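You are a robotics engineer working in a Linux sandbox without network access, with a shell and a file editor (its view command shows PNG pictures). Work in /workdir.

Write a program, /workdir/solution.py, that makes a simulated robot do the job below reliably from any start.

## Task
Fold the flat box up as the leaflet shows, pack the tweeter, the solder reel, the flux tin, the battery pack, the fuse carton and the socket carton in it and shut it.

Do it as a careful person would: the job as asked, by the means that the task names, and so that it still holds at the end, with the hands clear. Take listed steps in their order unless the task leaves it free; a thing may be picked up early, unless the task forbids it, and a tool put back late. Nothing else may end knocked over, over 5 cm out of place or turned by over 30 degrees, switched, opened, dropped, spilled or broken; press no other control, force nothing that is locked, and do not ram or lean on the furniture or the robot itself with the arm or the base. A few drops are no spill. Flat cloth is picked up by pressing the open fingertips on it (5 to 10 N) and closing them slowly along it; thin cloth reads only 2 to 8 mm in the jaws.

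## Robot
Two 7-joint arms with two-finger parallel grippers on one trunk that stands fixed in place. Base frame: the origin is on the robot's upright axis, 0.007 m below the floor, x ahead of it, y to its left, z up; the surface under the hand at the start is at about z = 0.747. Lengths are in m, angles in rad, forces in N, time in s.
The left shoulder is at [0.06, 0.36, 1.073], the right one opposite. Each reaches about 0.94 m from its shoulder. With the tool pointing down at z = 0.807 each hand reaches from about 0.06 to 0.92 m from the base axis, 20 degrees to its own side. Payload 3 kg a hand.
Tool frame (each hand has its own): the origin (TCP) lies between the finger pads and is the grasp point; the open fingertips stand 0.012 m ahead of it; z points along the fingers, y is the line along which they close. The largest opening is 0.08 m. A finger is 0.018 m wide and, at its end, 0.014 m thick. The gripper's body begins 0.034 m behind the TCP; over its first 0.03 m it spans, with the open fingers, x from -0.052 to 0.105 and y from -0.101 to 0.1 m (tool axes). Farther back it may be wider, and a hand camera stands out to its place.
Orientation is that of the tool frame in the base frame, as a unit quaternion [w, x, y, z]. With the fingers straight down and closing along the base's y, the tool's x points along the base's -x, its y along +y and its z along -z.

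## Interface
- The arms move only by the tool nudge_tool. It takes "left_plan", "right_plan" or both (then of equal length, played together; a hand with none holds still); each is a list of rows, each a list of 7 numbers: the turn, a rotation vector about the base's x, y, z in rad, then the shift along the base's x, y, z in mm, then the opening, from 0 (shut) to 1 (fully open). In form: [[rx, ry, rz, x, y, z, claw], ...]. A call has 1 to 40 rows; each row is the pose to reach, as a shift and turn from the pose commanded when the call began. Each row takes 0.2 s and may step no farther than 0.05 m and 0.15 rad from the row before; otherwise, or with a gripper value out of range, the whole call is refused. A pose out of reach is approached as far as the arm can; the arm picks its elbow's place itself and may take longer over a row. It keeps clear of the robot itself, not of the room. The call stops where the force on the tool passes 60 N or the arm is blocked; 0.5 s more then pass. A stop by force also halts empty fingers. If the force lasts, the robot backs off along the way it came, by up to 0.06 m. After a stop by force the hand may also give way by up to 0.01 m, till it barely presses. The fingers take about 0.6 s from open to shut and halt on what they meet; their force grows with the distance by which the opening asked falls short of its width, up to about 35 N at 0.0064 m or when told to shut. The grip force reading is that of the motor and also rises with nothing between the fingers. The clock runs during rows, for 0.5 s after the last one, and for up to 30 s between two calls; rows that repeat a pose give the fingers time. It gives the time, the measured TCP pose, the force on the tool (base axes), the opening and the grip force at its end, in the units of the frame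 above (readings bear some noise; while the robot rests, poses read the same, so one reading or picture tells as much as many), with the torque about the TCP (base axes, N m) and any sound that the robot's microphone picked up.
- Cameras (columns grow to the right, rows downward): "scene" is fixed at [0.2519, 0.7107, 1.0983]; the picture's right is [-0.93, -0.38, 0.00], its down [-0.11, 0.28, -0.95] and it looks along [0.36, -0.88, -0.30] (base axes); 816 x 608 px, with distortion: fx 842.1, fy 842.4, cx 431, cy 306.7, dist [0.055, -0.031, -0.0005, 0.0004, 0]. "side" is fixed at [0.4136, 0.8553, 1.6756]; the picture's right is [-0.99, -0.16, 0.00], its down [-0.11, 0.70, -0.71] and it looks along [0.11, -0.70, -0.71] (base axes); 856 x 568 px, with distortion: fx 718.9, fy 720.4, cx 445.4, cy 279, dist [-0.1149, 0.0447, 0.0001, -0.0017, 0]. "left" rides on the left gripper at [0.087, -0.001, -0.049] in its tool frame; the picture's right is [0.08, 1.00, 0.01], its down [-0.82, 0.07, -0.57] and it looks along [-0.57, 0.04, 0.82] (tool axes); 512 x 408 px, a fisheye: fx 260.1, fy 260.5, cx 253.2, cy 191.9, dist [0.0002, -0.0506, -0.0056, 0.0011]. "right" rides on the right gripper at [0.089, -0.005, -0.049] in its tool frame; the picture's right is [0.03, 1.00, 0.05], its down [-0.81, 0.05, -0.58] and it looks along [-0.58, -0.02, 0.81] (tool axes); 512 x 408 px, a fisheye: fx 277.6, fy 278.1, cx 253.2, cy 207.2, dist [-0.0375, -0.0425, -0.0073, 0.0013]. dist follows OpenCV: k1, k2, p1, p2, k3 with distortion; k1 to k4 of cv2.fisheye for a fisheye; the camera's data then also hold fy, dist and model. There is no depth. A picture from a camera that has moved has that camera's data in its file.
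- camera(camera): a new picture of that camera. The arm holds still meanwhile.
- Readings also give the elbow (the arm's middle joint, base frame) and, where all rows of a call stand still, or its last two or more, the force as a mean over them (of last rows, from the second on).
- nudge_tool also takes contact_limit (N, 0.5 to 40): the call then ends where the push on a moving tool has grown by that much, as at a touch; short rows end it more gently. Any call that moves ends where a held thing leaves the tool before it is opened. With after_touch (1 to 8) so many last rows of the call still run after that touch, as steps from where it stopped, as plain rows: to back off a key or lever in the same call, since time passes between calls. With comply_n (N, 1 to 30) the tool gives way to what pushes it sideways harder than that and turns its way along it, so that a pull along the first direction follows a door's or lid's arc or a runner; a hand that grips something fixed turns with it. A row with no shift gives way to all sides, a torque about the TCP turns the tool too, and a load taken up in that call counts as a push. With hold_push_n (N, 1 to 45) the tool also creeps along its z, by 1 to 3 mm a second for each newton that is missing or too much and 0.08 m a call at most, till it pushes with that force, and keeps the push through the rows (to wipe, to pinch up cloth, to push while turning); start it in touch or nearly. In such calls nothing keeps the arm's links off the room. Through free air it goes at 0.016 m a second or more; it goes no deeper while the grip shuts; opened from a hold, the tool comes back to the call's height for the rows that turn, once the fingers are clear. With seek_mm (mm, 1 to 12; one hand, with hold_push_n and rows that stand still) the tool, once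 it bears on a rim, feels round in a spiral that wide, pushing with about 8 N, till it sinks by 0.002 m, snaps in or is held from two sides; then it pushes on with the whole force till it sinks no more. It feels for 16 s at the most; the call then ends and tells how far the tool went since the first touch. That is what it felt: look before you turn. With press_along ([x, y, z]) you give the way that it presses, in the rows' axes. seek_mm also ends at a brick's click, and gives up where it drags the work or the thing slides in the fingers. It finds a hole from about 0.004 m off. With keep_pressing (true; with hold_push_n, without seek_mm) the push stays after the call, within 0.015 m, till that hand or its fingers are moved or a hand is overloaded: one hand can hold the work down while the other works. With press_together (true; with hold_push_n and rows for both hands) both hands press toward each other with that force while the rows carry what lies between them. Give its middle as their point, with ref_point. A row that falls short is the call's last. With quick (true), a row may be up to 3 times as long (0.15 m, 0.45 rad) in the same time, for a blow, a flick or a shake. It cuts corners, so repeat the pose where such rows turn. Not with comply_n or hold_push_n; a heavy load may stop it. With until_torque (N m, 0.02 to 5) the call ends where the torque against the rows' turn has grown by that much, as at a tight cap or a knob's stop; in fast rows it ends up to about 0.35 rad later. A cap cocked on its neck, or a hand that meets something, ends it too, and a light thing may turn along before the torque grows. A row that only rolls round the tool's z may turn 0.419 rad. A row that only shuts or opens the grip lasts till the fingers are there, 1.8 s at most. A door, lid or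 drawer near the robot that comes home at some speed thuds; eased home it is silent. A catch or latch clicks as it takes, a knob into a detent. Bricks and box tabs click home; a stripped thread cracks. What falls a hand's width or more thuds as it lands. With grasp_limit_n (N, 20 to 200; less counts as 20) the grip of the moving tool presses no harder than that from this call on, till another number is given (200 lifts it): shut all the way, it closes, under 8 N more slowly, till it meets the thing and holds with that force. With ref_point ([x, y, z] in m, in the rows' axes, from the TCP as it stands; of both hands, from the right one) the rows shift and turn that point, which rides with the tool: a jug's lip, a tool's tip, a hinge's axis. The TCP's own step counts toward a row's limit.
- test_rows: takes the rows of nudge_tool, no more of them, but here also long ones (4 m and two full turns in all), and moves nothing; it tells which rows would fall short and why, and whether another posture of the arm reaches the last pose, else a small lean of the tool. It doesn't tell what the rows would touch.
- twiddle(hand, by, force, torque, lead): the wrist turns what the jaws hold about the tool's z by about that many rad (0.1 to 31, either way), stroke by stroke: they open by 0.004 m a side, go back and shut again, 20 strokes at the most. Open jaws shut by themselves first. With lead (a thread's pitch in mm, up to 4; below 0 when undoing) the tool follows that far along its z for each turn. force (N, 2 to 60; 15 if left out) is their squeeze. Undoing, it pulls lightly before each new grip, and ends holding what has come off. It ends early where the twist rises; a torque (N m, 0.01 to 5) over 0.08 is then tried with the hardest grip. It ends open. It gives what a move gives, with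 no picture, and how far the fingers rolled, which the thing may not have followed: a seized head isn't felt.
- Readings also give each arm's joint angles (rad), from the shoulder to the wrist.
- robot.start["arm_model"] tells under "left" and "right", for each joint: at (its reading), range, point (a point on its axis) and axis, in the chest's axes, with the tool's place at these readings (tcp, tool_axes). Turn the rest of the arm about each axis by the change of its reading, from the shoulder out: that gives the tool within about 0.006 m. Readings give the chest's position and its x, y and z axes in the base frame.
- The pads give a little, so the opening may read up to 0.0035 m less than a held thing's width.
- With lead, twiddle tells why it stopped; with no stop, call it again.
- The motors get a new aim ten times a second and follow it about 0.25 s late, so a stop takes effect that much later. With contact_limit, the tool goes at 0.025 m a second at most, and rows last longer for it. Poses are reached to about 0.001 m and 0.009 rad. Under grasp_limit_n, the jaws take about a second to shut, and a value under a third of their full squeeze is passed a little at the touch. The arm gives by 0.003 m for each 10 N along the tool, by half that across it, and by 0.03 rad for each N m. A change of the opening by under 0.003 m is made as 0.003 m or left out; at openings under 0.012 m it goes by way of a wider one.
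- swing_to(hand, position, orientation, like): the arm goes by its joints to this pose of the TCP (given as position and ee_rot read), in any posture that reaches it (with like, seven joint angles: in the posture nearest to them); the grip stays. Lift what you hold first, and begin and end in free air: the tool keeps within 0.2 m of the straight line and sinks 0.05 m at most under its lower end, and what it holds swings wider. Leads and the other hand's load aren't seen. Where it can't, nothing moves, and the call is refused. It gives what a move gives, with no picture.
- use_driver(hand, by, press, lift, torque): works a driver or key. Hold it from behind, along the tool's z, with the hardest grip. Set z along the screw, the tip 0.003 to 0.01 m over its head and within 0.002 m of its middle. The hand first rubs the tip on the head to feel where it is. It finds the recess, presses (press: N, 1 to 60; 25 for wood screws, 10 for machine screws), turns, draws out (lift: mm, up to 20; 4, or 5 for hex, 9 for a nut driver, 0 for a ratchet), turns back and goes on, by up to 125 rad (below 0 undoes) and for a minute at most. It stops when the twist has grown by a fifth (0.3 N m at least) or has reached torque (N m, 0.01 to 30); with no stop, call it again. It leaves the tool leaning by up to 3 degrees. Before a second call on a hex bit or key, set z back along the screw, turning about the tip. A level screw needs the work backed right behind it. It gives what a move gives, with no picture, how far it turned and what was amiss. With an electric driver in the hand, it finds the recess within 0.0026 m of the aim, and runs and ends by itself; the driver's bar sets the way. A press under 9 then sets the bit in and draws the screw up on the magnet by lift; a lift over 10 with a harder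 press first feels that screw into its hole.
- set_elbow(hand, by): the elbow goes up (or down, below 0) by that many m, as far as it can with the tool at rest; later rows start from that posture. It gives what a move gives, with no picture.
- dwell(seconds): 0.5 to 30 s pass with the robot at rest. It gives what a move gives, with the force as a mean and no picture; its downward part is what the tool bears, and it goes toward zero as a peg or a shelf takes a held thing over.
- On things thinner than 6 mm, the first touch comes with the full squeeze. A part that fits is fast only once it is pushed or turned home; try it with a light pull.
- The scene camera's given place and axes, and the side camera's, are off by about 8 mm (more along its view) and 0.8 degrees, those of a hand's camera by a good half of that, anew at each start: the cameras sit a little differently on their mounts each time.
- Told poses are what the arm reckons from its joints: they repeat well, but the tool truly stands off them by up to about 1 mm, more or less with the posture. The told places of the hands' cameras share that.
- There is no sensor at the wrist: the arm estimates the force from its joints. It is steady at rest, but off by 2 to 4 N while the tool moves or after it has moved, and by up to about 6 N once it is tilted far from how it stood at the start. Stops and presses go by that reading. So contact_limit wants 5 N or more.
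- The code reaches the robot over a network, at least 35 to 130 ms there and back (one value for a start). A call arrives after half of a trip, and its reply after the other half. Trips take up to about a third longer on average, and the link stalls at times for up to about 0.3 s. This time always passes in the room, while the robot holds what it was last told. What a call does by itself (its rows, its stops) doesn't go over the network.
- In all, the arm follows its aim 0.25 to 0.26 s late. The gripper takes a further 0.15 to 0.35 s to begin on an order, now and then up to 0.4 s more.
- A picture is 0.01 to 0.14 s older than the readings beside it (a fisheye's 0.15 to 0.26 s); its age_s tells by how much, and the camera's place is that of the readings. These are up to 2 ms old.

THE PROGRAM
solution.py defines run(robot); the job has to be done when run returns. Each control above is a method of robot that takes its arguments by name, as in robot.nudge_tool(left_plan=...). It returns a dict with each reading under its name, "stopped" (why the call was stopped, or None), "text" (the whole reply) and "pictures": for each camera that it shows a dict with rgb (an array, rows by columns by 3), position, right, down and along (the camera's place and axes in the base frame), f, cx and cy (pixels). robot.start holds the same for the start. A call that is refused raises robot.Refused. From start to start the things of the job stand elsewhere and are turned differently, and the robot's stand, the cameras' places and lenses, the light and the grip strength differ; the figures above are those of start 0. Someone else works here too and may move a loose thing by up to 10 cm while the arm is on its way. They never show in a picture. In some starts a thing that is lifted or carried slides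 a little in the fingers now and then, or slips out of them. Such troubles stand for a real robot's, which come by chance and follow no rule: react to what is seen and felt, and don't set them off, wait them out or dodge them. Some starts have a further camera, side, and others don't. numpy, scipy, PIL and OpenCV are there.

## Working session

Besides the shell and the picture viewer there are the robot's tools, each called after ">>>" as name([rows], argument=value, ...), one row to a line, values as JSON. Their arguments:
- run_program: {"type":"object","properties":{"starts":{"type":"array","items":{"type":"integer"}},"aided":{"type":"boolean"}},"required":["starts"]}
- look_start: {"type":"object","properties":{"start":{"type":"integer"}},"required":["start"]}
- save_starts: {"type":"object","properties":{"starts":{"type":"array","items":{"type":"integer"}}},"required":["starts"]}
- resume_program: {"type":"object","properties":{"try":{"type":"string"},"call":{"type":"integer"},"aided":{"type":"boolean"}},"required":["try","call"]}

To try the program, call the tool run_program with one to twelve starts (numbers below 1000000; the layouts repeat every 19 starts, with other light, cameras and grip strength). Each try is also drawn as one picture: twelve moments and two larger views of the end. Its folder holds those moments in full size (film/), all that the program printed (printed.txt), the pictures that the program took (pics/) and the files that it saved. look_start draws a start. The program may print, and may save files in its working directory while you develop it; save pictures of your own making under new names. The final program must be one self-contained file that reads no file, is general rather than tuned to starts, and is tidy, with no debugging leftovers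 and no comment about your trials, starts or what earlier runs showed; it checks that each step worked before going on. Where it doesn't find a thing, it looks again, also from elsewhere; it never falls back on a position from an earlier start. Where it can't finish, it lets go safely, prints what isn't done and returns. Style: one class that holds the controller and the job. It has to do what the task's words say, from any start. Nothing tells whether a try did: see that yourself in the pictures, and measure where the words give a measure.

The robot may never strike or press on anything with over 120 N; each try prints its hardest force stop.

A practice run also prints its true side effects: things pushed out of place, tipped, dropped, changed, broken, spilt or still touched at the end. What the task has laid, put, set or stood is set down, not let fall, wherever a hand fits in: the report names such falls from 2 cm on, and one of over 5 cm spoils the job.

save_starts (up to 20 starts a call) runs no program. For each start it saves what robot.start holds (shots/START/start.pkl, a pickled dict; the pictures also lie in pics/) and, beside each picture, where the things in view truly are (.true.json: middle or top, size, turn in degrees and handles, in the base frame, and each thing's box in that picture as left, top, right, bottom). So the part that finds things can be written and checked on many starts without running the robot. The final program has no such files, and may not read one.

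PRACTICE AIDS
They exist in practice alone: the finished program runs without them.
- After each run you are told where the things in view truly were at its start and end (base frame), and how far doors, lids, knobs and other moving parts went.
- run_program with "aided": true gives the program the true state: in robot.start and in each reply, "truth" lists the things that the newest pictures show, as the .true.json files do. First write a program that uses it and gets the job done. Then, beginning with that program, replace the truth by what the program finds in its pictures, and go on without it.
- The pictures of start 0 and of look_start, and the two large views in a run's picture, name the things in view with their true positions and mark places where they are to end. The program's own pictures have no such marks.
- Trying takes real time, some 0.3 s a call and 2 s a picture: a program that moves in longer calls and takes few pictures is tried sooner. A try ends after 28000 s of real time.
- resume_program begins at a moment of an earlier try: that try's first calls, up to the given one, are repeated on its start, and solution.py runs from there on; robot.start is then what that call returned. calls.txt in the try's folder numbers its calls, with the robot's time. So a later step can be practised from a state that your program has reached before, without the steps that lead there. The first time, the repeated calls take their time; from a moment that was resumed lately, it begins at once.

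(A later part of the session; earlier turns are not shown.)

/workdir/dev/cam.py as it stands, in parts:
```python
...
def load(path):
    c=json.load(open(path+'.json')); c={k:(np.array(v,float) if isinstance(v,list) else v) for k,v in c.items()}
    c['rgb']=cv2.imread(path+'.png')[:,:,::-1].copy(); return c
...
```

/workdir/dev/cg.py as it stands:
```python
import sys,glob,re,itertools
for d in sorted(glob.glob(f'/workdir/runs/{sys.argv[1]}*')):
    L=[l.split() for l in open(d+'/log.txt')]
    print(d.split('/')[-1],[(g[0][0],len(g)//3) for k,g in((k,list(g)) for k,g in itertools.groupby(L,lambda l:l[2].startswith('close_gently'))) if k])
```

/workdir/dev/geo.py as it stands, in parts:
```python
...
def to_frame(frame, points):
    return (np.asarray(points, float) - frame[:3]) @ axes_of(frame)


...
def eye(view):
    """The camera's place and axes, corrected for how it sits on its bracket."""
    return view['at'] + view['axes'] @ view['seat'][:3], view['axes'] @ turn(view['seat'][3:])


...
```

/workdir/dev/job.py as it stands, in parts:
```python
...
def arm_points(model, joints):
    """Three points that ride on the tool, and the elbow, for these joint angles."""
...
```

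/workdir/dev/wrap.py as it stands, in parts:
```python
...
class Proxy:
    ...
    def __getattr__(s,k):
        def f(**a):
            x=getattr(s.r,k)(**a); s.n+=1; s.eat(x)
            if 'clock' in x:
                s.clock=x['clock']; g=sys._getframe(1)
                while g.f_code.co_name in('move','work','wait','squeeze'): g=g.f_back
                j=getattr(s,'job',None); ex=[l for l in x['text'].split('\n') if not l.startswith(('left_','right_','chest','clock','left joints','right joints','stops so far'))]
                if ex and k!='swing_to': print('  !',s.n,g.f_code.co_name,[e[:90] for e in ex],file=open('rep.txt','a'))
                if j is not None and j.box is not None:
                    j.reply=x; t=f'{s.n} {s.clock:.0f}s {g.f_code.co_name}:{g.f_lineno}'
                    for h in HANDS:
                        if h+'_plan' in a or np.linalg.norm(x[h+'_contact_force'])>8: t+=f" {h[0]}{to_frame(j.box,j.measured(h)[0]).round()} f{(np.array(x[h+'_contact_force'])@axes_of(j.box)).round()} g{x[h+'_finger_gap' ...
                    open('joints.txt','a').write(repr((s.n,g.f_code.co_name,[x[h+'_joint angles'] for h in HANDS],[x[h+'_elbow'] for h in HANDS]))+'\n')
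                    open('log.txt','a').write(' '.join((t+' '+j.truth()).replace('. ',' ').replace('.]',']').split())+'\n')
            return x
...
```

```bash
cd /workdir/dev; for s in 0 2 5 7 9 10 11 3; do echo "== $s: $(grep '!' ../runs/104_start$s/rep.txt | grep -v 'press_tabs\|fold_front' | sed 's/stopped in row [0-9]* //; s/the force on the tool changed.*/touch/' | cut -c1-75 | tr -d "[]'" | tr -s ' ' | tr '\n' '|') $(grep '#1 \|#7 \|#17' ../runs/104_start$s/rep.txt | sed 's/ b\[[^]]*\] y-\?[0-9]*//; s/ [fs]e\?[+-]=[0-9/]*//g; s/ in=[0-9/]*//' | tr '\n' '|')"; done; python cg.py 104; grep "carry\|lower:226" ../runs/104_start5/log.txt | cut -d' ' -f1,3- | sed 's/\[ /[/g; s/ b\[.*//; s/-0\b/0/g' | awk '$1<260' | grep -v "carry:479\|carry:480" | cut -c1-60
```

```text
== 0:  60 89s #1 1.00 |212 366s #7 0.00 to=89/89 fr=89/89|682 1350s #17 0.97 w-=88/83 li=91/88 ba=91/89 w+=88/82|
== 2:  60 89s #1 1.00 |225 384s #7 0.00 to=90/89 fr=89/89|752 1475s #17 0.96 w+=88/82 li=92/88 be+=97/88 w-=88/82 ba=90/88 be-=97/90|
== 5:  ! 36 lower (right hand): touch| ! 67 carry the right forearm leant on something, up to 25 N, (right h| ! 68 carry the right forearm leant on something, up to 7 N| ! 69 carry the right forearm leant on something, up to 5 N| ! 86 lower the right forearm leant on something, up to 40 N, hardest | ! 87 carry hardest press of base, trunk or arm so far: 39 N| ! 88 carry hardest press of base, trunk or arm so far: 39 N| ! 89 lower hardest press of base, trunk or arm so far: 39 N| ! 90 lower hardest press of base, trunk or arm so far: 39 N| ! 91 carry hardest press of base, trunk or arm so far: 39 N| ! 92 carry hardest press of base, trunk or arm so far: 39 N| ! 93 close_up hardest press of base, trunk or arm so far: 39 N| ! 94 look_from hardest press of base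, trunk or arm so far: 39 N| ! 96 close_up hardest press of base, trunk or arm so far: 39 N| ! 97 look_from hardest press of base, trunk or arm so far: 39 N| ! 99 hover hardest press of base, trunk or arm so far: 39 N| ! 100 lower hardest press of base, trunk or arm so far: 39 N| ! 101 lower hardest press of base, trunk or arm so far: 39 N| ! 102 take hardest press of base, trunk or arm so far: 39 N| ! 103 carry hardest press of base, trunk or arm so far: 39 N| ! 104 carry the right forearm leant on something, up to 25 N, hardest| ! 105 carry hardest press of base, trunk or arm so far: 39 N| ! 106 carry hardest press of base, trunk or arm so far: 39 N| ! 107 lower hardest press of base, trunk or arm so far: 39 N| ! 108 lower hardest press of base, trunk or arm so far: 39 N, (right | ! 109 carry hardest press of base, trunk or arm so far: 39 N| ! 110 carry hardest press of base, trunk or arm so far: 39 N| ! 111 close_up hardest press of base, trunk or arm so far: 39 N| ! 112 look_from hardest press of base, trunk or arm so far: 39 N| ! 114 close_up hardest press of base, trunk or arm so far: 39 N| ! 115 look_from hardest press of base, trunk or arm so far: 39 N| ! 117 hover hardest press of base, trunk or arm so far: 39 N| ! 118 lower hardest press of base, trunk or arm so far: 39 N| ! 119 lower hardest press of base, trunk or arm so far: 39 N| ! 120 take hardest press of base, trunk or arm so far: 39 N| ! 121 carry hardest press of base, trunk or arm so far: 39 N| ! 122 carry the right forearm leant on something, up to 18 N, hardest| ! 123 carry the right forearm leant on something, up to 8 N, hardest | ! 124 carry the right forearm leant on something, up to 7 N, hardest | ! 125 lower hardest press of base, trunk or arm so far: 39 N| ! 126 lower hardest press of base, trunk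 or arm so far: 39 N, (right | ! 127 carry hardest press of base, trunk or arm so far: 39 N| ! 128 carry hardest press of base, trunk or arm so far: 39 N| ! 129 close_up hardest press of base, trunk or arm so far: 39 N| ! 130 look_from hardest press of base, trunk or arm so far: 39 N| ! 132 close_up hardest press of base, trunk or arm so far: 39 N| ! 133 look_from hardest press of base, trunk or arm so far: 39 N| ! 135 hover hardest press of base, trunk or arm so far: 39 N| ! 136 lower hardest press of base, trunk or arm so far: 39 N| ! 137 lower hardest press of base, trunk or arm so far: 39 N| ! 138 take hardest press of base, trunk or arm so far: 39 N| ! 139 carry hardest press of base, trunk or arm so far: 39 N| ! 140 carry hardest press of base, trunk or arm so far: 39 N| ! 141 lower hardest press of base, trunk or arm so far: 39 N| ! 142 lower hardest press of base, trunk or arm so far: 39 N| ! 143 carry hardest press of base, trunk or arm so far: 39 N| ! 144 carry hardest press of base, trunk or arm so far: 39 N| ! 145 close_up hardest press of base, trunk or arm so far: 39 N| ! 146 look_from hardest press of base, trunk or arm so far: 39 N| ! 149 close_up hardest press of base, trunk or arm so far: 39 N| ! 150 look_from hardest press of base, trunk or arm so far: 39 N| ! 152 hover hardest press of base, trunk or arm so far: 39 N| ! 153 lower hardest press of base, trunk or arm so far: 39 N| ! 154 lower hardest press of base, trunk or arm so far: 39 N| ! 155 close_gently hardest press of base, trunk or arm so far: 39 N| ! 156 close_gently hardest press of base, trunk or arm so far: 39 N| ! 157 close_gently hardest press of base, trunk or arm so far: 39 N| ! 158 close_gently hardest press of base, trunk or arm so far: 39 N| ! 159 close_gently hardest press of base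, trunk or arm so far: 39 N| ! 160 close_gently hardest press of base, trunk or arm so far: 39 N| ! 161 close_gently hardest press of base, trunk or arm so far: 39 N| ! 162 close_gently hardest press of base, trunk or arm so far: 39 N| ! 163 close_gently hardest press of base, trunk or arm so far: 39 N| ! 164 close_gently hardest press of base, trunk or arm so far: 39 N| ! 165 close_gently hardest press of base, trunk or arm so far: 39 N| ! 166 close_gently hardest press of base, trunk or arm so far: 39 N| ! 167 close_gently hardest press of base, trunk or arm so far: 39 N| ! 168 close_gently hardest press of base, trunk or arm so far: 39 N| ! 169 close_gently hardest press of base, trunk or arm so far: 39 N| ! 170 close_gently hardest press of base, trunk or arm so far: 39 N| ! 171 close_gently hardest press of base, trunk or arm so far: 39 N| ! 172 close_gently hardest press of base, trunk or arm so far: 39 N| ! 173 close_gently hardest press of base, trunk or arm so far: 39 N| ! 174 close_gently hardest press of base, trunk or arm so far: 39 N| ! 175 close_gently hardest press of base, trunk or arm so far: 39 N| ! 176 close_gently hardest press of base, trunk or arm so far: 39 N| ! 177 close_gently hardest press of base, trunk or arm so far: 39 N| ! 178 close_gently hardest press of base, trunk or arm so far: 39 N| ! 179 close_gently hardest press of base, trunk or arm so far: 39 N| ! 180 close_gently hardest press of base, trunk or arm so far: 39 N| ! 181 close_gently hardest press of base, trunk or arm so far: 39 N| ! 182 close_gently hardest press of base, trunk or arm so far: 39 N| ! 183 close_gently hardest press of base, trunk or arm so far: 39 N| ! 184 close_gently hardest press of base, trunk or arm so far: 39 N| ! 185 close_gently hardest press of base, trunk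 or arm so far: 39 N| ! 186 close_gently hardest press of base, trunk or arm so far: 39 N| ! 187 close_gently hardest press of base, trunk or arm so far: 39 N| ! 188 close_gently hardest press of base, trunk or arm so far: 39 N| ! 189 close_gently hardest press of base, trunk or arm so far: 39 N| ! 190 close_gently hardest press of base, trunk or arm so far: 39 N| ! 191 close_gently hardest press of base, trunk or arm so far: 39 N| ! 192 close_gently hardest press of base, trunk or arm so far: 39 N| ! 193 close_gently hardest press of base, trunk or arm so far: 39 N| ! 194 close_gently hardest press of base, trunk or arm so far: 39 N| ! 195 close_gently hardest press of base, trunk or arm so far: 39 N| ! 196 close_gently hardest press of base, trunk or arm so far: 39 N| ! 197 carry hardest press of base, trunk or arm so far: 39 N| ! 198 carry hardest press of base, trunk or arm so far: 39 N| ! 199 lower hardest press of base, trunk or arm so far: 39 N| ! 200 lower hardest press of base, trunk or arm so far: 39 N| ! 201 carry hardest press of base, trunk or arm so far: 39 N| ! 202 carry hardest press of base, trunk or arm so far: 39 N| ! 203 close_up hardest press of base, trunk or arm so far: 39 N| ! 204 look_from hardest press of base, trunk or arm so far: 39 N| ! 206 look_from hardest press of base, trunk or arm so far: 39 N| ! 210 hover hardest press of base, trunk or arm so far: 39 N| ! 212 lower hardest press of base, trunk or arm so far: 39 N| ! 213 lower hardest press of base, trunk or arm so far: 39 N| ! 214 slide_box hardest press of base, trunk or arm so far: 39 N| ! 215 slide_box hardest press of base, trunk or arm so far: 39 N| ! 216 slide_box hardest press of base, trunk or arm so far: 39 N| ! 217 rise hardest press of base, trunk or arm so far: 39 N| ! 218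 look_from hardest press of base, trunk or arm so far: 39 N| ! 223 fold_side hardest press of base, trunk or arm so far: 39 N| ! 224 hover hardest press of base, trunk or arm so far: 39 N| ! 225 lower hardest press of base, trunk or arm so far: 39 N| ! 226 lower hardest press of base, trunk or arm so far: 39 N| ! 227 pin hardest press of base, trunk or arm so far: 39 N| ! 228 pin hardest press of base, trunk or arm so far: 39 N| ! 229 hover hardest press of base, trunk or arm so far: 39 N| ! 230 lower hardest press of base, trunk or arm so far: 39 N| ! 231 lower hardest press of base, trunk or arm so far: 39 N| ! 232 raise_edge hardest press of base, trunk or arm so far: 39 N| ! 233 raise_edge hardest press of base, trunk or arm so far: 39 N| ! 234 raise_edge hardest press of base, trunk or arm so far: 39 N| ! 235 raise_edge hardest press of base, trunk or arm so far: 39 N| ! 236 raise_edge hardest press of base, trunk or arm so far: 39 N| ! 237 spread hardest press of base, trunk or arm so far: 39 N| ! 238 fold_side hardest press of base, trunk or arm so far: 39 N| ! 239 fold_side hardest press of base, trunk or arm so far: 39 N| ! 240 look_from hardest press of base, trunk or arm so far: 39 N| ! 243 fold_side hardest press of base, trunk or arm so far: 39 N| ! 245 hover hardest press of base, trunk or arm so far: 39 N| ! 249 lower hardest press of base, trunk or arm so far: 39 N| ! 250 lower hardest press of base, trunk or arm so far: 39 N| ! 251 pin hardest press of base, trunk or arm so far: 39 N| ! 252 pin hardest press of base, trunk or arm so far: 39 N| ! 253 hover hardest press of base, trunk or arm so far: 39 N| ! 255 lower hardest press of base, trunk or arm so far: 39 N| ! 256 lower hardest press of base, trunk or arm so far: 39 N| ! 257 raise_edge hardest press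 of base, trunk or arm so far: 39 N| ! 258 raise_edge hardest press of base, trunk or arm so far: 39 N| ! 259 raise_edge hardest press of base, trunk or arm so far: 39 N| ! 260 raise_edge hardest press of base, trunk or arm so far: 39 N| ! 261 raise_edge hardest press of base, trunk or arm so far: 39 N| ! 262 spread hardest press of base, trunk or arm so far: 39 N| ! 263 fold_side hardest press of base, trunk or arm so far: 39 N| ! 264 fold_side hardest press of base, trunk or arm so far: 39 N| ! 265 look_from hardest press of base, trunk or arm so far: 39 N| ! 270 hover hardest press of base, trunk or arm so far: 39 N| ! 271 lower hardest press of base, trunk or arm so far: 39 N| ! 272 lower hardest press of base, trunk or arm so far: 39 N| ! 273 set_sides hardest press of base, trunk or arm so far: 39 N| ! 274 set_sides hardest press of base, trunk or arm so far: 39 N| ! 275 set_sides hardest press of base, trunk or arm so far: 39 N| ! 276 set_sides hardest press of base, trunk or arm so far: 39 N| ! 277 look_from hardest press of base, trunk or arm so far: 39 N| ! 280 hover hardest press of base, trunk or arm so far: 39 N| ! 281 lower hardest press of base, trunk or arm so far: 39 N| ! 282 lower hardest press of base, trunk or arm so far: 39 N| ! 283 pin hardest press of base, trunk or arm so far: 39 N| ! 284 hover hardest press of base, trunk or arm so far: 39 N| ! 285 lower hardest press of base, trunk or arm so far: 39 N| ! 286 lower hardest press of base, trunk or arm so far: 39 N| ! 287 fold_ear hardest press of base, trunk or arm so far: 39 N| ! 288 fold_ear hardest press of base, trunk or arm so far: 39 N| ! 289 fold_ear hardest press of base, trunk or arm so far: 39 N| ! 290 rise hardest press of base, trunk or arm so far: 39 N| ! 291 look_from hardest press of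 base, trunk or arm so far: 39 N| ! 293 look_from hardest press of base, trunk or arm so far: 39 N| ! 297 hover hardest press of base, trunk or arm so far: 39 N| ! 299 lower hardest press of base, trunk or arm so far: 39 N| ! 300 lower hardest press of base, trunk or arm so far: 39 N| ! 301 pin hardest press of base, trunk or arm so far: 39 N| ! 302 hover hardest press of base, trunk or arm so far: 39 N| ! 304 lower hardest press of base, trunk or arm so far: 39 N| ! 305 lower hardest press of base, trunk or arm so far: 39 N| ! 306 fold_ear hardest press of base, trunk or arm so far: 39 N| ! 307 fold_ear hardest press of base, trunk or arm so far: 39 N| ! 308 fold_ear hardest press of base, trunk or arm so far: 39 N| ! 309 rise hardest press of base, trunk or arm so far: 39 N| ! 310 look_from hardest press of base, trunk or arm so far: 39 N| ! 313 look_from hardest press of base, trunk or arm so far: 39 N| ! 318 hover hardest press of base, trunk or arm so far: 39 N| ! 320 lower hardest press of base, trunk or arm so far: 39 N| ! 321 lower hardest press of base, trunk or arm so far: 39 N| ! 322 pin hardest press of base, trunk or arm so far: 39 N| ! 323 hover hardest press of base, trunk or arm so far: 39 N| ! 324 lower hardest press of base, trunk or arm so far: 39 N| ! 325 lower hardest press of base, trunk or arm so far: 39 N| ! 326 raise_edge hardest press of base, trunk or arm so far: 39 N| ! 327 raise_edge hardest press of base, trunk or arm so far: 39 N| ! 328 raise_edge hardest press of base, trunk or arm so far: 39 N| ! 329 raise_edge hardest press of base, trunk or arm so far: 39 N| ! 363 rise hardest press of base, trunk or arm so far: 39 N| ! 364 look_from hardest press of base, trunk or arm so far: 39 N| ! 367 hover hardest press of base, trunk or arm so far: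 39 N| ! 370 lower hardest press of base, trunk or arm so far: 39 N| ! 371 lower hardest press of base, trunk or arm so far: 39 N| ! 372 grip_front_wall hardest press of base, trunk or arm so far: 39 N| ! 373 rise hardest press of base, trunk or arm so far: 39 N| ! 374 look_from hardest press of base, trunk or arm so far: 39 N| ! 379 hover hardest press of base, trunk or arm so far: 39 N| ! 382 lower hardest press of base, trunk or arm so far: 39 N| ! 383 lower hardest press of base, trunk or arm so far: 39 N| ! 384 pin hardest press of base, trunk or arm so far: 39 N| ! 385 hover hardest press of base, trunk or arm so far: 39 N| ! 386 lower hardest press of base, trunk or arm so far: 39 N| ! 387 lower hardest press of base, trunk or arm so far: 39 N| ! 388 fold_ear hardest press of base, trunk or arm so far: 39 N| ! 389 fold_ear hardest press of base, trunk or arm so far: 39 N| ! 390 fold_ear hardest press of base, trunk or arm so far: 39 N| ! 391 rise hardest press of base, trunk or arm so far: 39 N| ! 392 look_from hardest press of base, trunk or arm so far: 39 N| ! 394 look_from hardest press of base, trunk or arm so far: 39 N| ! 400 hover hardest press of base, trunk or arm so far: 39 N| ! 403 lower hardest press of base, trunk or arm so far: 39 N| ! 404 lower hardest press of base, trunk or arm so far: 39 N| ! 405 pin hardest press of base, trun< truncated 9656 characters > or arm so far: 39 N| ! 630 carry hardest press of base, trunk or arm so far: 39 N| ! 631 carry hardest press of base, trunk or arm so far: 39 N| ! 632 lower hardest press of base, trunk or arm so far: 39 N| ! 633 lower hardest press of base, trunk or arm so far: 39 N| ! 634 carry hardest press of base, trunk or arm so far: 39 N| ! 635 carry hardest press of base, trunk or arm so far: 39 N| ! 636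 close_up hardest press of base, trunk or arm so far: 39 N| ! 637 look_from hardest press of base, trunk or arm so far: 39 N| ! 641 look_from hardest press of base, trunk or arm so far: 39 N| ! 647 close_up hardest press of base, trunk or arm so far: 39 N| ! 648 look_from hardest press of base, trunk or arm so far: 39 N| ! 651 hover hardest press of base, trunk or arm so far: 39 N| ! 652 lower hardest press of base, trunk or arm so far: 39 N| ! 653 lower hardest press of base, trunk or arm so far: 39 N| ! 654 close_gently hardest press of base, trunk or arm so far: 39 N| ! 655 close_gently hardest press of base, trunk or arm so far: 39 N| ! 656 close_gently hardest press of base, trunk or arm so far: 39 N| ! 657 close_gently hardest press of base, trunk or arm so far: 39 N| ! 658 close_gently hardest press of base, trunk or arm so far: 39 N| ! 659 close_gently hardest press of base, trunk or arm so far: 39 N| ! 660 close_gently hardest press of base, trunk or arm so far: 39 N| ! 661 close_gently hardest press of base, trunk or arm so far: 39 N| ! 662 close_gently hardest press of base, trunk or arm so far: 39 N| ! 663 close_gently hardest press of base, trunk or arm so far: 39 N| ! 664 close_gently hardest press of base, trunk or arm so far: 39 N| ! 665 close_gently hardest press of base, trunk or arm so far: 39 N| ! 666 close_gently hardest press of base, trunk or arm so far: 39 N| ! 667 close_gently hardest press of base, trunk or arm so far: 39 N| ! 668 close_gently hardest press of base, trunk or arm so far: 39 N| ! 669 close_gently hardest press of base, trunk or arm so far: 39 N| ! 670 close_gently hardest press of base, trunk or arm so far: 39 N| ! 671 close_gently hardest press of base, trunk or arm so far: 39 N| ! 672 close_gently hardest press of base, trunk or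 arm so far: 39 N| ! 673 close_gently hardest press of base, trunk or arm so far: 39 N| ! 674 close_gently hardest press of base, trunk or arm so far: 39 N| ! 675 close_gently hardest press of base, trunk or arm so far: 39 N| ! 676 close_gently hardest press of base, trunk or arm so far: 39 N| ! 677 close_gently hardest press of base, trunk or arm so far: 39 N| ! 678 close_gently hardest press of base, trunk or arm so far: 39 N| ! 679 close_gently hardest press of base, trunk or arm so far: 39 N| ! 680 close_gently hardest press of base, trunk or arm so far: 39 N| ! 681 close_gently hardest press of base, trunk or arm so far: 39 N| ! 682 close_gently hardest press of base, trunk or arm so far: 39 N| ! 683 close_gently hardest press of base, trunk or arm so far: 39 N| ! 684 close_gently hardest press of base, trunk or arm so far: 39 N| ! 685 close_gently hardest press of base, trunk or arm so far: 39 N| ! 686 close_gently hardest press of base, trunk or arm so far: 39 N| ! 687 close_gently hardest press of base, trunk or arm so far: 39 N| ! 688 close_gently hardest press of base, trunk or arm so far: 39 N| ! 689 close_gently hardest press of base, trunk or arm so far: 39 N| ! 690 close_gently hardest press of base, trunk or arm so far: 39 N| ! 691 close_gently hardest press of base, trunk or arm so far: 39 N| ! 692 close_gently hardest press of base, trunk or arm so far: 39 N| ! 693 close_gently hardest press of base, trunk or arm so far: 39 N| ! 694 close_gently hardest press of base, trunk or arm so far: 39 N| ! 695 close_gently hardest press of base, trunk or arm so far: 39 N| ! 696 close_gently hardest press of base, trunk or arm so far: 39 N| ! 697 close_gently hardest press of base, trunk or arm so far: 39 N| ! 698 close_gently hardest press of base, trunk or arm so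 far: 39 N| ! 699 close_gently hardest press of base, trunk or arm so far: 39 N| ! 700 close_gently hardest press of base, trunk or arm so far: 39 N| ! 701 close_gently hardest press of base, trunk or arm so far: 39 N| ! 702 close_gently hardest press of base, trunk or arm so far: 39 N| ! 703 close_gently hardest press of base, trunk or arm so far: 39 N| ! 704 close_gently hardest press of base, trunk or arm so far: 39 N| ! 705 close_gently hardest press of base, trunk or arm so far: 39 N| ! 706 close_gently hardest press of base, trunk or arm so far: 39 N| ! 707 close_gently hardest press of base, trunk or arm so far: 39 N| ! 708 carry hardest press of base, trunk or arm so far: 39 N| ! 709 carry hardest press of base, trunk or arm so far: 39 N| ! 710 lower hardest press of base, trunk or arm so far: 39 N| ! 711 lower hardest press of base, trunk or arm so far: 39 N| ! 712 carry hardest press of base, trunk or arm so far: 39 N| ! 713 carry hardest press of base, trunk or arm so far: 39 N| ! 714 close_up hardest press of base, trunk or arm so far: 39 N| ! 715 look_from hardest press of base, trunk or arm so far: 39 N| ! 717 look_from hardest press of base, trunk or arm so far: 39 N| ! 721 close_up hardest press of base, trunk or arm so far: 39 N| ! 722 look_from hardest press of base, trunk or arm so far: 39 N| ! 724 hover hardest press of base, trunk or arm so far: 39 N| ! 725 lower hardest press of base, trunk or arm so far: 39 N| ! 726 lower hardest press of base, trunk or arm so far: 39 N| ! 727 close_gently hardest press of base, trunk or arm so far: 39 N| ! 728 close_gently hardest press of base, trunk or arm so far: 39 N| ! 729 close_gently hardest press of base, trunk or arm so far: 39 N| ! 730 close_gently hardest press of base, trunk or arm so far: 39 N| ! 731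 close_gently hardest press of base, trunk or arm so far: 39 N| ! 732 close_gently hardest press of base, trunk or arm so far: 39 N| ! 733 close_gently hardest press of base, trunk or arm so far: 39 N| ! 734 close_gently hardest press of base, trunk or arm so far: 39 N| ! 735 close_gently hardest press of base, trunk or arm so far: 39 N| ! 736 close_gently hardest press of base, trunk or arm so far: 39 N| ! 737 close_gently hardest press of base, trunk or arm so far: 39 N| ! 738 close_gently hardest press of base, trunk or arm so far: 39 N| ! 739 close_gently hardest press of base, trunk or arm so far: 39 N| ! 740 close_gently hardest press of base, trunk or arm so far: 39 N| ! 741 close_gently hardest press of base, trunk or arm so far: 39 N| ! 742 close_gently hardest press of base, trunk or arm so far: 39 N| ! 743 close_gently hardest press of base, trunk or arm so far: 39 N| ! 744 close_gently hardest press of base, trunk or arm so far: 39 N| ! 745 close_gently hardest press of base, trunk or arm so far: 39 N| ! 746 close_gently hardest press of base, trunk or arm so far: 39 N| ! 747 close_gently hardest press of base, trunk or arm so far: 39 N| ! 748 close_gently hardest press of base, trunk or arm so far: 39 N| ! 749 close_gently hardest press of base, trunk or arm so far: 39 N| ! 750 close_gently hardest press of base, trunk or arm so far: 39 N| ! 751 close_gently hardest press of base, trunk or arm so far: 39 N| ! 752 close_gently hardest press of base, trunk or arm so far: 39 N| ! 753 close_gently hardest press of base, trunk or arm so far: 39 N| ! 754 close_gently hardest press of base, trunk or arm so far: 39 N| ! 755 close_gently hardest press of base, trunk or arm so far: 39 N| ! 756 close_gently hardest press of base, trunk or arm so far: 39 N| ! 757 close_gently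 hardest press of base, trunk or arm so far: 39 N| ! 758 close_gently hardest press of base, trunk or arm so far: 39 N| ! 759 close_gently hardest press of base, trunk or arm so far: 39 N| ! 760 close_gently hardest press of base, trunk or arm so far: 39 N| ! 761 close_gently hardest press of base, trunk or arm so far: 39 N| ! 762 close_gently hardest press of base, trunk or arm so far: 39 N| ! 763 close_gently hardest press of base, trunk or arm so far: 39 N| ! 764 close_gently hardest press of base, trunk or arm so far: 39 N| ! 765 close_gently hardest press of base, trunk or arm so far: 39 N| ! 766 close_gently hardest press of base, trunk or arm so far: 39 N| ! 767 close_gently hardest press of base, trunk or arm so far: 39 N| ! 768 close_gently hardest press of base, trunk or arm so far: 39 N| ! 769 close_gently hardest press of base, trunk or arm so far: 39 N| ! 770 close_gently hardest press of base, trunk or arm so far: 39 N| ! 771 close_gently hardest press of base, trunk or arm so far: 39 N| ! 772 close_gently hardest press of base, trunk or arm so far: 39 N| ! 773 close_gently hardest press of base, trunk or arm so far: 39 N| ! 774 close_gently hardest press of base, trunk or arm so far: 39 N| ! 775 carry hardest press of base, trunk or arm so far: 39 N| ! 776 carry hardest press of base, trunk or arm so far: 39 N| ! 777 lower hardest press of base, trunk or arm so far: 39 N| ! 778 lower hardest press of base, trunk or arm so far: 39 N| ! 779 carry hardest press of base, trunk or arm so far: 39 N| ! 780 carry hardest press of base, trunk or arm so far: 39 N| ! 781 close_up hardest press of base, trunk or arm so far: 39 N| ! 782 look_from hardest press of base, trunk or arm so far: 39 N| ! 786 close_up hardest press of base, trunk or arm so far: 39 N| ! 787 look_from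 hardest press of base, trunk or arm so far: 39 N| ! 789 look_from hardest press of base, trunk or arm so far: 39 N| ! 797 hover hardest press of base, trunk or arm so far: 39 N| ! 799 lower hardest press of base, trunk or arm so far: 39 N| ! 800 lower hardest press of base, trunk or arm so far: 39 N| ! 801 grip_front_wall hardest press of base, trunk or arm so far: 39 N| ! 802 slide_box hardest press of base, trunk or arm so far: 39 N| ! 803 rise hardest press of base, trunk or arm so far: 39 N| ! 804 look_from hardest press of base, trunk or arm so far: 39 N| ! 809 hover hardest press of base, trunk or arm so far: 39 N| ! 811 lower hardest press of base, trunk or arm so far: 39 N| ! 812 lower hardest press of base, trunk or arm so far: 39 N| ! 813 grip_front_wall hardest press of base, trunk or arm so far: 39 N| ! 814 hover hardest press of base, trunk or arm so far: 39 N| ! 815 lower hardest press of base, trunk or arm so far: 39 N| ! 816 lower hardest press of base, trunk or arm so far: 39 N| ! 817 tuck_wings hardest press of base, trunk or arm so far: 39 N| ! 818 tuck_wings hardest press of base, trunk or arm so far: 39 N| ! 819 tuck_wings hardest press of base, trunk or arm so far: 39 N| ! 820 tuck_wings hardest press of base, trunk or arm so far: 39 N| ! 821 tuck_wings hardest press of base, trunk or arm so far: 39 N| ! 822 tuck_wings hardest press of base, trunk or arm so far: 39 N| ! 824 tuck_wings hardest press of base, trunk or arm so far: 39 N| ! 825 tuck_wings hardest press of base, trunk or arm so far: 39 N| ! 826 tuck_wings hardest press of base, trunk or arm so far: 39 N| ! 827 tuck_wings hardest press of base, trunk or arm so far: 39 N| ! 828 tuck_flap hardest press of base, trunk or arm so far: 39 N| ! 829 tuck_flap hardest press of base, trunk or arm so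 far: 39 N| ! 830 tuck_flap hardest press of base, trunk or arm so far: 39 N| ! 832 tuck_flap hardest press of base, trunk or arm so far: 39 N| ! 833 tuck_flap hardest press of base, trunk or arm so far: 39 N| ! 834 tuck_flap hardest press of base, trunk or arm so far: 39 N| ! 835 tuck_flap hardest press of base, trunk or arm so far: 39 N| ! 836 tuck_flap hardest press of base, trunk or arm so far: 39 N| ! 837 rise hardest press of base, trunk or arm so far: 39 N| ! 838 look_from hardest press of base, trunk or arm so far: 39 N| 222 401s #1 1.00 |373 691s #7 0.00 to=89/89 fr=89/89|841 1703s #17 0.94 w-=88/82 li=91/88 ba=90/89 w+=88/82|
== 7:  145 291s #1 1.00 |301 589s #7 0.00 to=90/89 fr=89/89|912 1960s #17 0.95 w-=88/83 to=86/89 li=94/90 ba=88/85 w+=88/82|
== 9:  77 115s #1 1.00 |278 465s #7 0.00 to=89/89 fr=89/89|804 1561s #17 0.92 w+=88/83 li=92/88 w-=88/82 ba=90/89|
== 10:  74 120s #1 1.00 |225 410s #7 0.00 to=90/89 fr=89/89|666 1348s #17 0.98 li=91/88 w+=88/82 ba=90/89 w-=88/83|
== 11:  ! 53 carry (right hand): the held thing left the tool; the commanded po| ! 544 lower (left hand): touch| 175 367s #1 1.00 |327 652s #7 0.00 to=90/89 fr=89/89|1139 2513s #17 0.96 w-=88/83 li=91/88 ba=90/89 w+=87/83|
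== 3:  ! 695 lower (left hand): touch| 197 417s #1 1.00 |470 963s #7 0.00 to=89/89 fr=89/89|1113 2326s #17 1.00 w-=88/83 li=91/88 w+=88/83 ba=90/89|
104_start0 [('476', 18), ('553', 22)]
104_start10 [('499', 9), ('552', 16)]
104_start11 [('65', 29), ('601', 76), ('842', 23), ('950', 17), ('1022', 18)]
104_start2 [('533', 15), ('602', 27)]
104_start3 [('48', 27), ('144', 10), ('290', 19), ('763', 32), ('880', 22), ('984', 21)]
104_start5 [('155', 14), ('654', 18), ('727', 16)]
104_start7 [('66', 18), ('607', 12), ('665', 25), ('752', 32)]
104_start9 [('565', 17), ('638', 12), ('686', 17)]
17 lower:226 l[0 -115 14] f[0 -1 0] g0 r[-60 200 15] f[-1 0 
31 lower:226 r[-130 286 7] f[3 -1 1] g65
33 carry:468 r[-130 286 82] f[0 1 -3] g41
34 carry:469 r[-125 372 53] f[0 0 2] g41
36 lower:226 r[-126 372 6] f[1 -1 2] g41
48 lower:226 l[11 -232 6] f[-1 -2 1] g62
50 carry:468 l[11 -233 35] f[-1 1 -1] g37
51 carry:469 l[9 -278 35] f[-2 -1 0] g37
53 lower:226 l[9 -279 6] f[-1 -1 -1] g37
64 lower:226 r[159 326 6] f[0 3 1] g51
66 carry:468 r[160 326 36] f[0 0 -4] g31
67 carry:469 r[89 441 50] f[2 -2 0] g31
68 carry:468 r[89 441 50] f[1 -2 -1] g31
69 carry:469 r[160 325 35] f[0 3 -1] g31
71 lower:226 r[160 325 6] f[0 -1 1] g31
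82 lower:226 r[157 323 5] f[1 1 0] g51
84 carry:468 r[157 323 35] f[2 1 -1] g31
85 carry:469 r[165 449 56] f[0 0 -2] g31
87 carry:468 r[162 436 50] f[1 0 -1] g31
88 carry:469 r[158 323 34] f[0 2 -2] g31
90 lower:226 r[157 323 6] f[1 0 0] g31
101 lower:226 r[155 323 6] f[-2 1 -1] g51
103 carry:468 r[155 323 35] f[1 0 -3] g31
104 carry:469 r[7 429 47] f[0 0 0] g31
105 carry:468 r[6 429 46] f[0 0 1] g31
106 carry:469 r[155 323 35] f[3 1 0] g31
108 lower:226 r[155 324 6] f[1 1 1] g31
119 lower:226 r[152 322 6] f[-1 -1 2] g51
121 carry:468 r[152 323 35] f[1 1 -2] g31
122 carry:469 r[-83 445 47] f[1 2 -2] g31
123 carry:468 r[-83 445 47] f[1 2 -2] g31
124 carry:469 r[153 323 35] f[-1 2 -1] g31
126 lower:226 r[153 323 6] f[1 -1 2] g31
137 lower:226 r[150 322 6] f[0 1 1] g51
139 carry:468 r[150 323 35] f[1 0 -2] g31
140 carry:469 r[-153 450 47] f[0 -1 -2] g31
142 lower:226 r[-153 450 6] f[0 0 1] g31
154 lower:226 r[2 374 6] f[0 2 2] g56
197 carry:468 r[2 374 35] f[2 -1 -1] g34
198 carry:469 r[23 430 42] f[-1 -2 -1] g34
200 lower:226 r[23 430 9] f[0 0 -1] g34
213 lower:226 l[0 -209 6] f[-1 -2 0] g22 r[0 352 7] f[-1 1 2
226 lower:226 r[-99 12 11] f[1 -1 1] g80
231 lower:226 l[174 -28 4] f[0 -1 0] g22 r[-100 11 5] f[7 1 
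250 lower:226 l[99 -12 11] f[0 -1 -1] g80
256 lower:226 l[98 -11 5] f[6 -6 26] g79 r[-174 28 5] f[0 0 
```

```bash
cd /workdir/dev; sed -i "s/'stops so far'))/'stops so far','hardest press'))/" wrap.py; sed -i "/\['hardest press[^,]*, trunk or arm so far: [0-9]* N'\]$/d" ../runs/104_start5/rep.txt; sed -i 's/ ; echo; done/ | cut -c1-1500; echo; done/' S; grep "^def \|^class \|    def \|^[A-Z]*=" kin.py | cut -c1-220; python - <<'E'
import numpy as np
for l in open('../runs/104_start5/joints.txt'):
    n,f,q,e=eval(l)
    if n in (62,63,66,67,85,86,104,122,140,142,198): print(n,f,np.round(q[1],2),np.round(e[1],3))
E
```

```text
ST=pickle.load(open('/workdir/shots/0/start.pkl','rb'))
def rodr(a,t):
class Arm:
    def __init__(s,h):
    def fk(s,q):
    def spheres(s,q):
    def step(s,q,p,R,it=6,pull=0.):
    def line(s,q,p,R):
    def margin(s,q): return min((q-s.rng[:,0]).min(),(s.rng[:,1]-q).min())
ARM={h:Arm(h) for h in('left','right')}
def clear(ql,qr,full=False):
62 hover [ 0.02 -0.04  0.24  2.89  0.02  0.3   1.4 ] [ 0.125 -0.339  1.392]
63 lower [ 0.1   0.22  0.09  2.84 -0.27  0.09  1.6 ] [ 0.207 -0.338  1.364]
66 carry [ 0.09  0.21  0.09  2.85 -0.26  0.09  1.59] [ 0.204 -0.339  1.365]
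67 carry [-0.49  0.27  0.35  2.64 -0.38  0.26  0.38] [ 0.214 -0.41   1.356]
85 carry [-0.64  0.13  0.44  2.88 -0.33  0.15  0.24] [ 0.172 -0.4    1.377]
86 lower [-0.46  0.21  0.26  2.85 -0.53  0.1   0.42] [ 0.199 -0.406  1.365]
104 carry [-0.3   0.41  0.25  2.39 -0.27  0.37  0.47] [ 0.257 -0.4    1.331]
122 carry [-0.3   0.59  0.26  2.06 -0.28  0.53  0.24] [ 0.297 -0.41   1.292]
140 carry [-0.21  0.74  0.2   1.76 -0.22  0.67  0.14] [ 0.329 -0.401  1.253]
142 lower [-0.2   0.82  0.18  1.74 -0.23  0.61  0.15] [ 0.344 -0.401  1.23 ]
198 carry [-0.04  0.38  0.02  2.44 -0.01  0.32  0.01] [ 0.254 -0.366  1.336]
```

```bash
cd /workdir/dev; cat > wl.py <<'E'
import sys,glob,pickle,numpy as np
from geo import *
for d in sorted(sum((glob.glob(f'../runs/{a}*') for a in sys.argv[1:]),[])):
    n=[l.split()[0] for l in open(d+'/rep.txt') if ' #' in l][0]; B=pickle.load(open(f'{d}/{n}.pkl','rb'))['bench']
    best={}
    for l in open(d+'/joints.txt'):
        n,f,q,e=eval(l); g=-to_frame(B,np.array(e[1])*1000)[1]
        best[f]=min(best.get(f,(999,0)),(round(g),n))
    print(d[8:],B[[1,3]].round(),*[f'{f[:6]}:{g}@{n}' for f,(g,n) in sorted(best.items(),key=lambda x:x[1])[:4]],'LEANT'*('leant' in open(d+'/rep.txt').read()))
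E
python wl.py 092 096 104
```

```text
092_start0 [-620.  178.] close_:190@553 look_f:190@554 tuck_e:190@556 lower:235@264 
092_start1 [-494.  186.] fold_b:119@293 lower:120@292 hover:129@290 slide_:133@90 
092_start12 [-680.  180.] close_:269@848 look_f:269@849 tuck_e:269@851 lower:288@795 
092_start17 [-581.  176.] close_:154@653 look_f:155@654 tuck_e:155@656 carry:192@35 
092_start3 [-529.  184.] lower:155@507 fold_b:155@508 hover:164@505 carry:168@304 
092_start4 [-588.  174.] close_:175@612 look_f:175@613 tuck_e:199@45 hover:199@46 
096_start13 [-541.  186.] lower:167@842 carry:169@843 close_:170@803 tuck_f:178@992 
096_start14 [-598.  183.] lower:226@811 close_:226@812 fold_b:228@360 take:229@527 
096_start15 [-648.  181.] look_f:226@541 tuck_e:226@543 close_:227@540 lower:245@54 
096_start16 [-584.  185.] look_f:178@435 hover:208@251 tuck_e:211@437 close_:212@468 
096_start18 [-616.  185.] lower:229@452 carry:233@450 slide_:243@221 close_:243@401 
096_start3 [-529.  184.] lower:158@159 carry:160@160 slide_:168@390 look_f:173@163 
096_start6 [-584.  176.] look_f:174@117 tuck_e:174@120 lower:177@47 take:177@48 
096_start8 [-642.  176.] lower:217@177 carry:220@178 close_:223@180 look_f:225@181 
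104_start0 [-620.  178.] close_:201@536 look_f:202@537 tuck_e:202@539 lower:235@552 
104_start10 [-614.  176.] close_:150@532 look_f:150@533 tuck_e:151@535 lower:213@551 
104_start11 [-618.  177.] close_:181@1082 look_f:181@1083 tuck_e:181@1085 close_:211@869 
104_start2 [-599.  182.] close_:184@514 look_f:184@515 tuck_e:184@517 hover:198@503 
104_start3 [-529.  184.] look_f:125@866 tuck_e:125@868 close_:130@865 lower:158@177 
104_start5 [-520.  180.] carry:110@67 close_:110@636 look_f:110@637 tuck_e:110@639 LEANT
104_start7 [-546.  181.] close_:135@589 look_f:136@590 tuck_e:136@592 hover:173@29 
104_start9 [-538.  183.] lower:160@677 close_:162@622 look_f:162@623 tuck_e:162@625 
```

```bash
cd /workdir/dev; python - <<'E'
import glob,numpy as np,pickle
from job import *
M=pickle.load(open('../shots/0/start.pkl','rb'))['arm_model']['right']
A=np.array(M['tool_axes']); 
def pose(q):
    P=arm_points(M,q); 
    m=dict(M); m['tcp']=np.array(M['tcp'])*1.0
    # recover rotation
    P0=1000*(np.array(M['tcp'])+np.eye(3)/5)
    R=Rotation.align_vectors(P[:3]-P[:3].mean(0),P0-P0.mean(0))[0].as_matrix()
    p=P[0]-R[:,0]*200
    return p,R@A.T,P[3]
rows=[];tk=[]
for d in glob.glob('../runs/104*'):
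    L=[eval(l) for l in open(d+'/joints.txt')]
    for a,b in zip(L,L[1:]):
        if b[1] in('hover','look_from','close_up','carry') and abs(np.array(a[2][1])-b[2][1]).max()>.2:
            p,R,e=pose(a[2][1]); p2,R2,e2=pose(b[2][1])
            w,w2=p-210*R[:,2],p2-210*R2[:,2]
            rows.append([*(w2-w),Rotation.from_matrix(R2@R.T).as_rotvec()[2],e2[1]-e[1]])
        if a[1]=='tuck_elbow' and b[1]!='tuck_elbow':
            p,R,e=pose(a[2][1]); tk.append([(p-210*R[:,2])[1],e[1]])
r=np.array(rows); c=np.linalg.lstsq(r[:,:4],r[:,4],rcond=None)[0]; print(c,np.percentile(r[:,4]-r[:,:4]@c,[0,2,50,98,100]))
t=np.array(tk)
for y in range(-500,100,75):
    k=(t[:,0]>y)&(t[:,0]<=y+75)
    if k.any(): print(y,np.percentile(t[k,1],[0,50,100]).round())
E
```

```text
[ 4.52393026e-03  3.19758753e-01 -5.46398150e-02 -1.50287302e+01] [-101.0913018   -57.33539285    1.93882664   50.59471496  101.11652029]
-500 [-371. -370. -367.]
-425 [-375. -353. -332.]
-350 [-437. -352. -295.]
-275 [-366. -340. -312.]
-200 [-347. -334. -288.]
-125 [-310. -280. -246.]
-50 [-309. -274. -227.]
```

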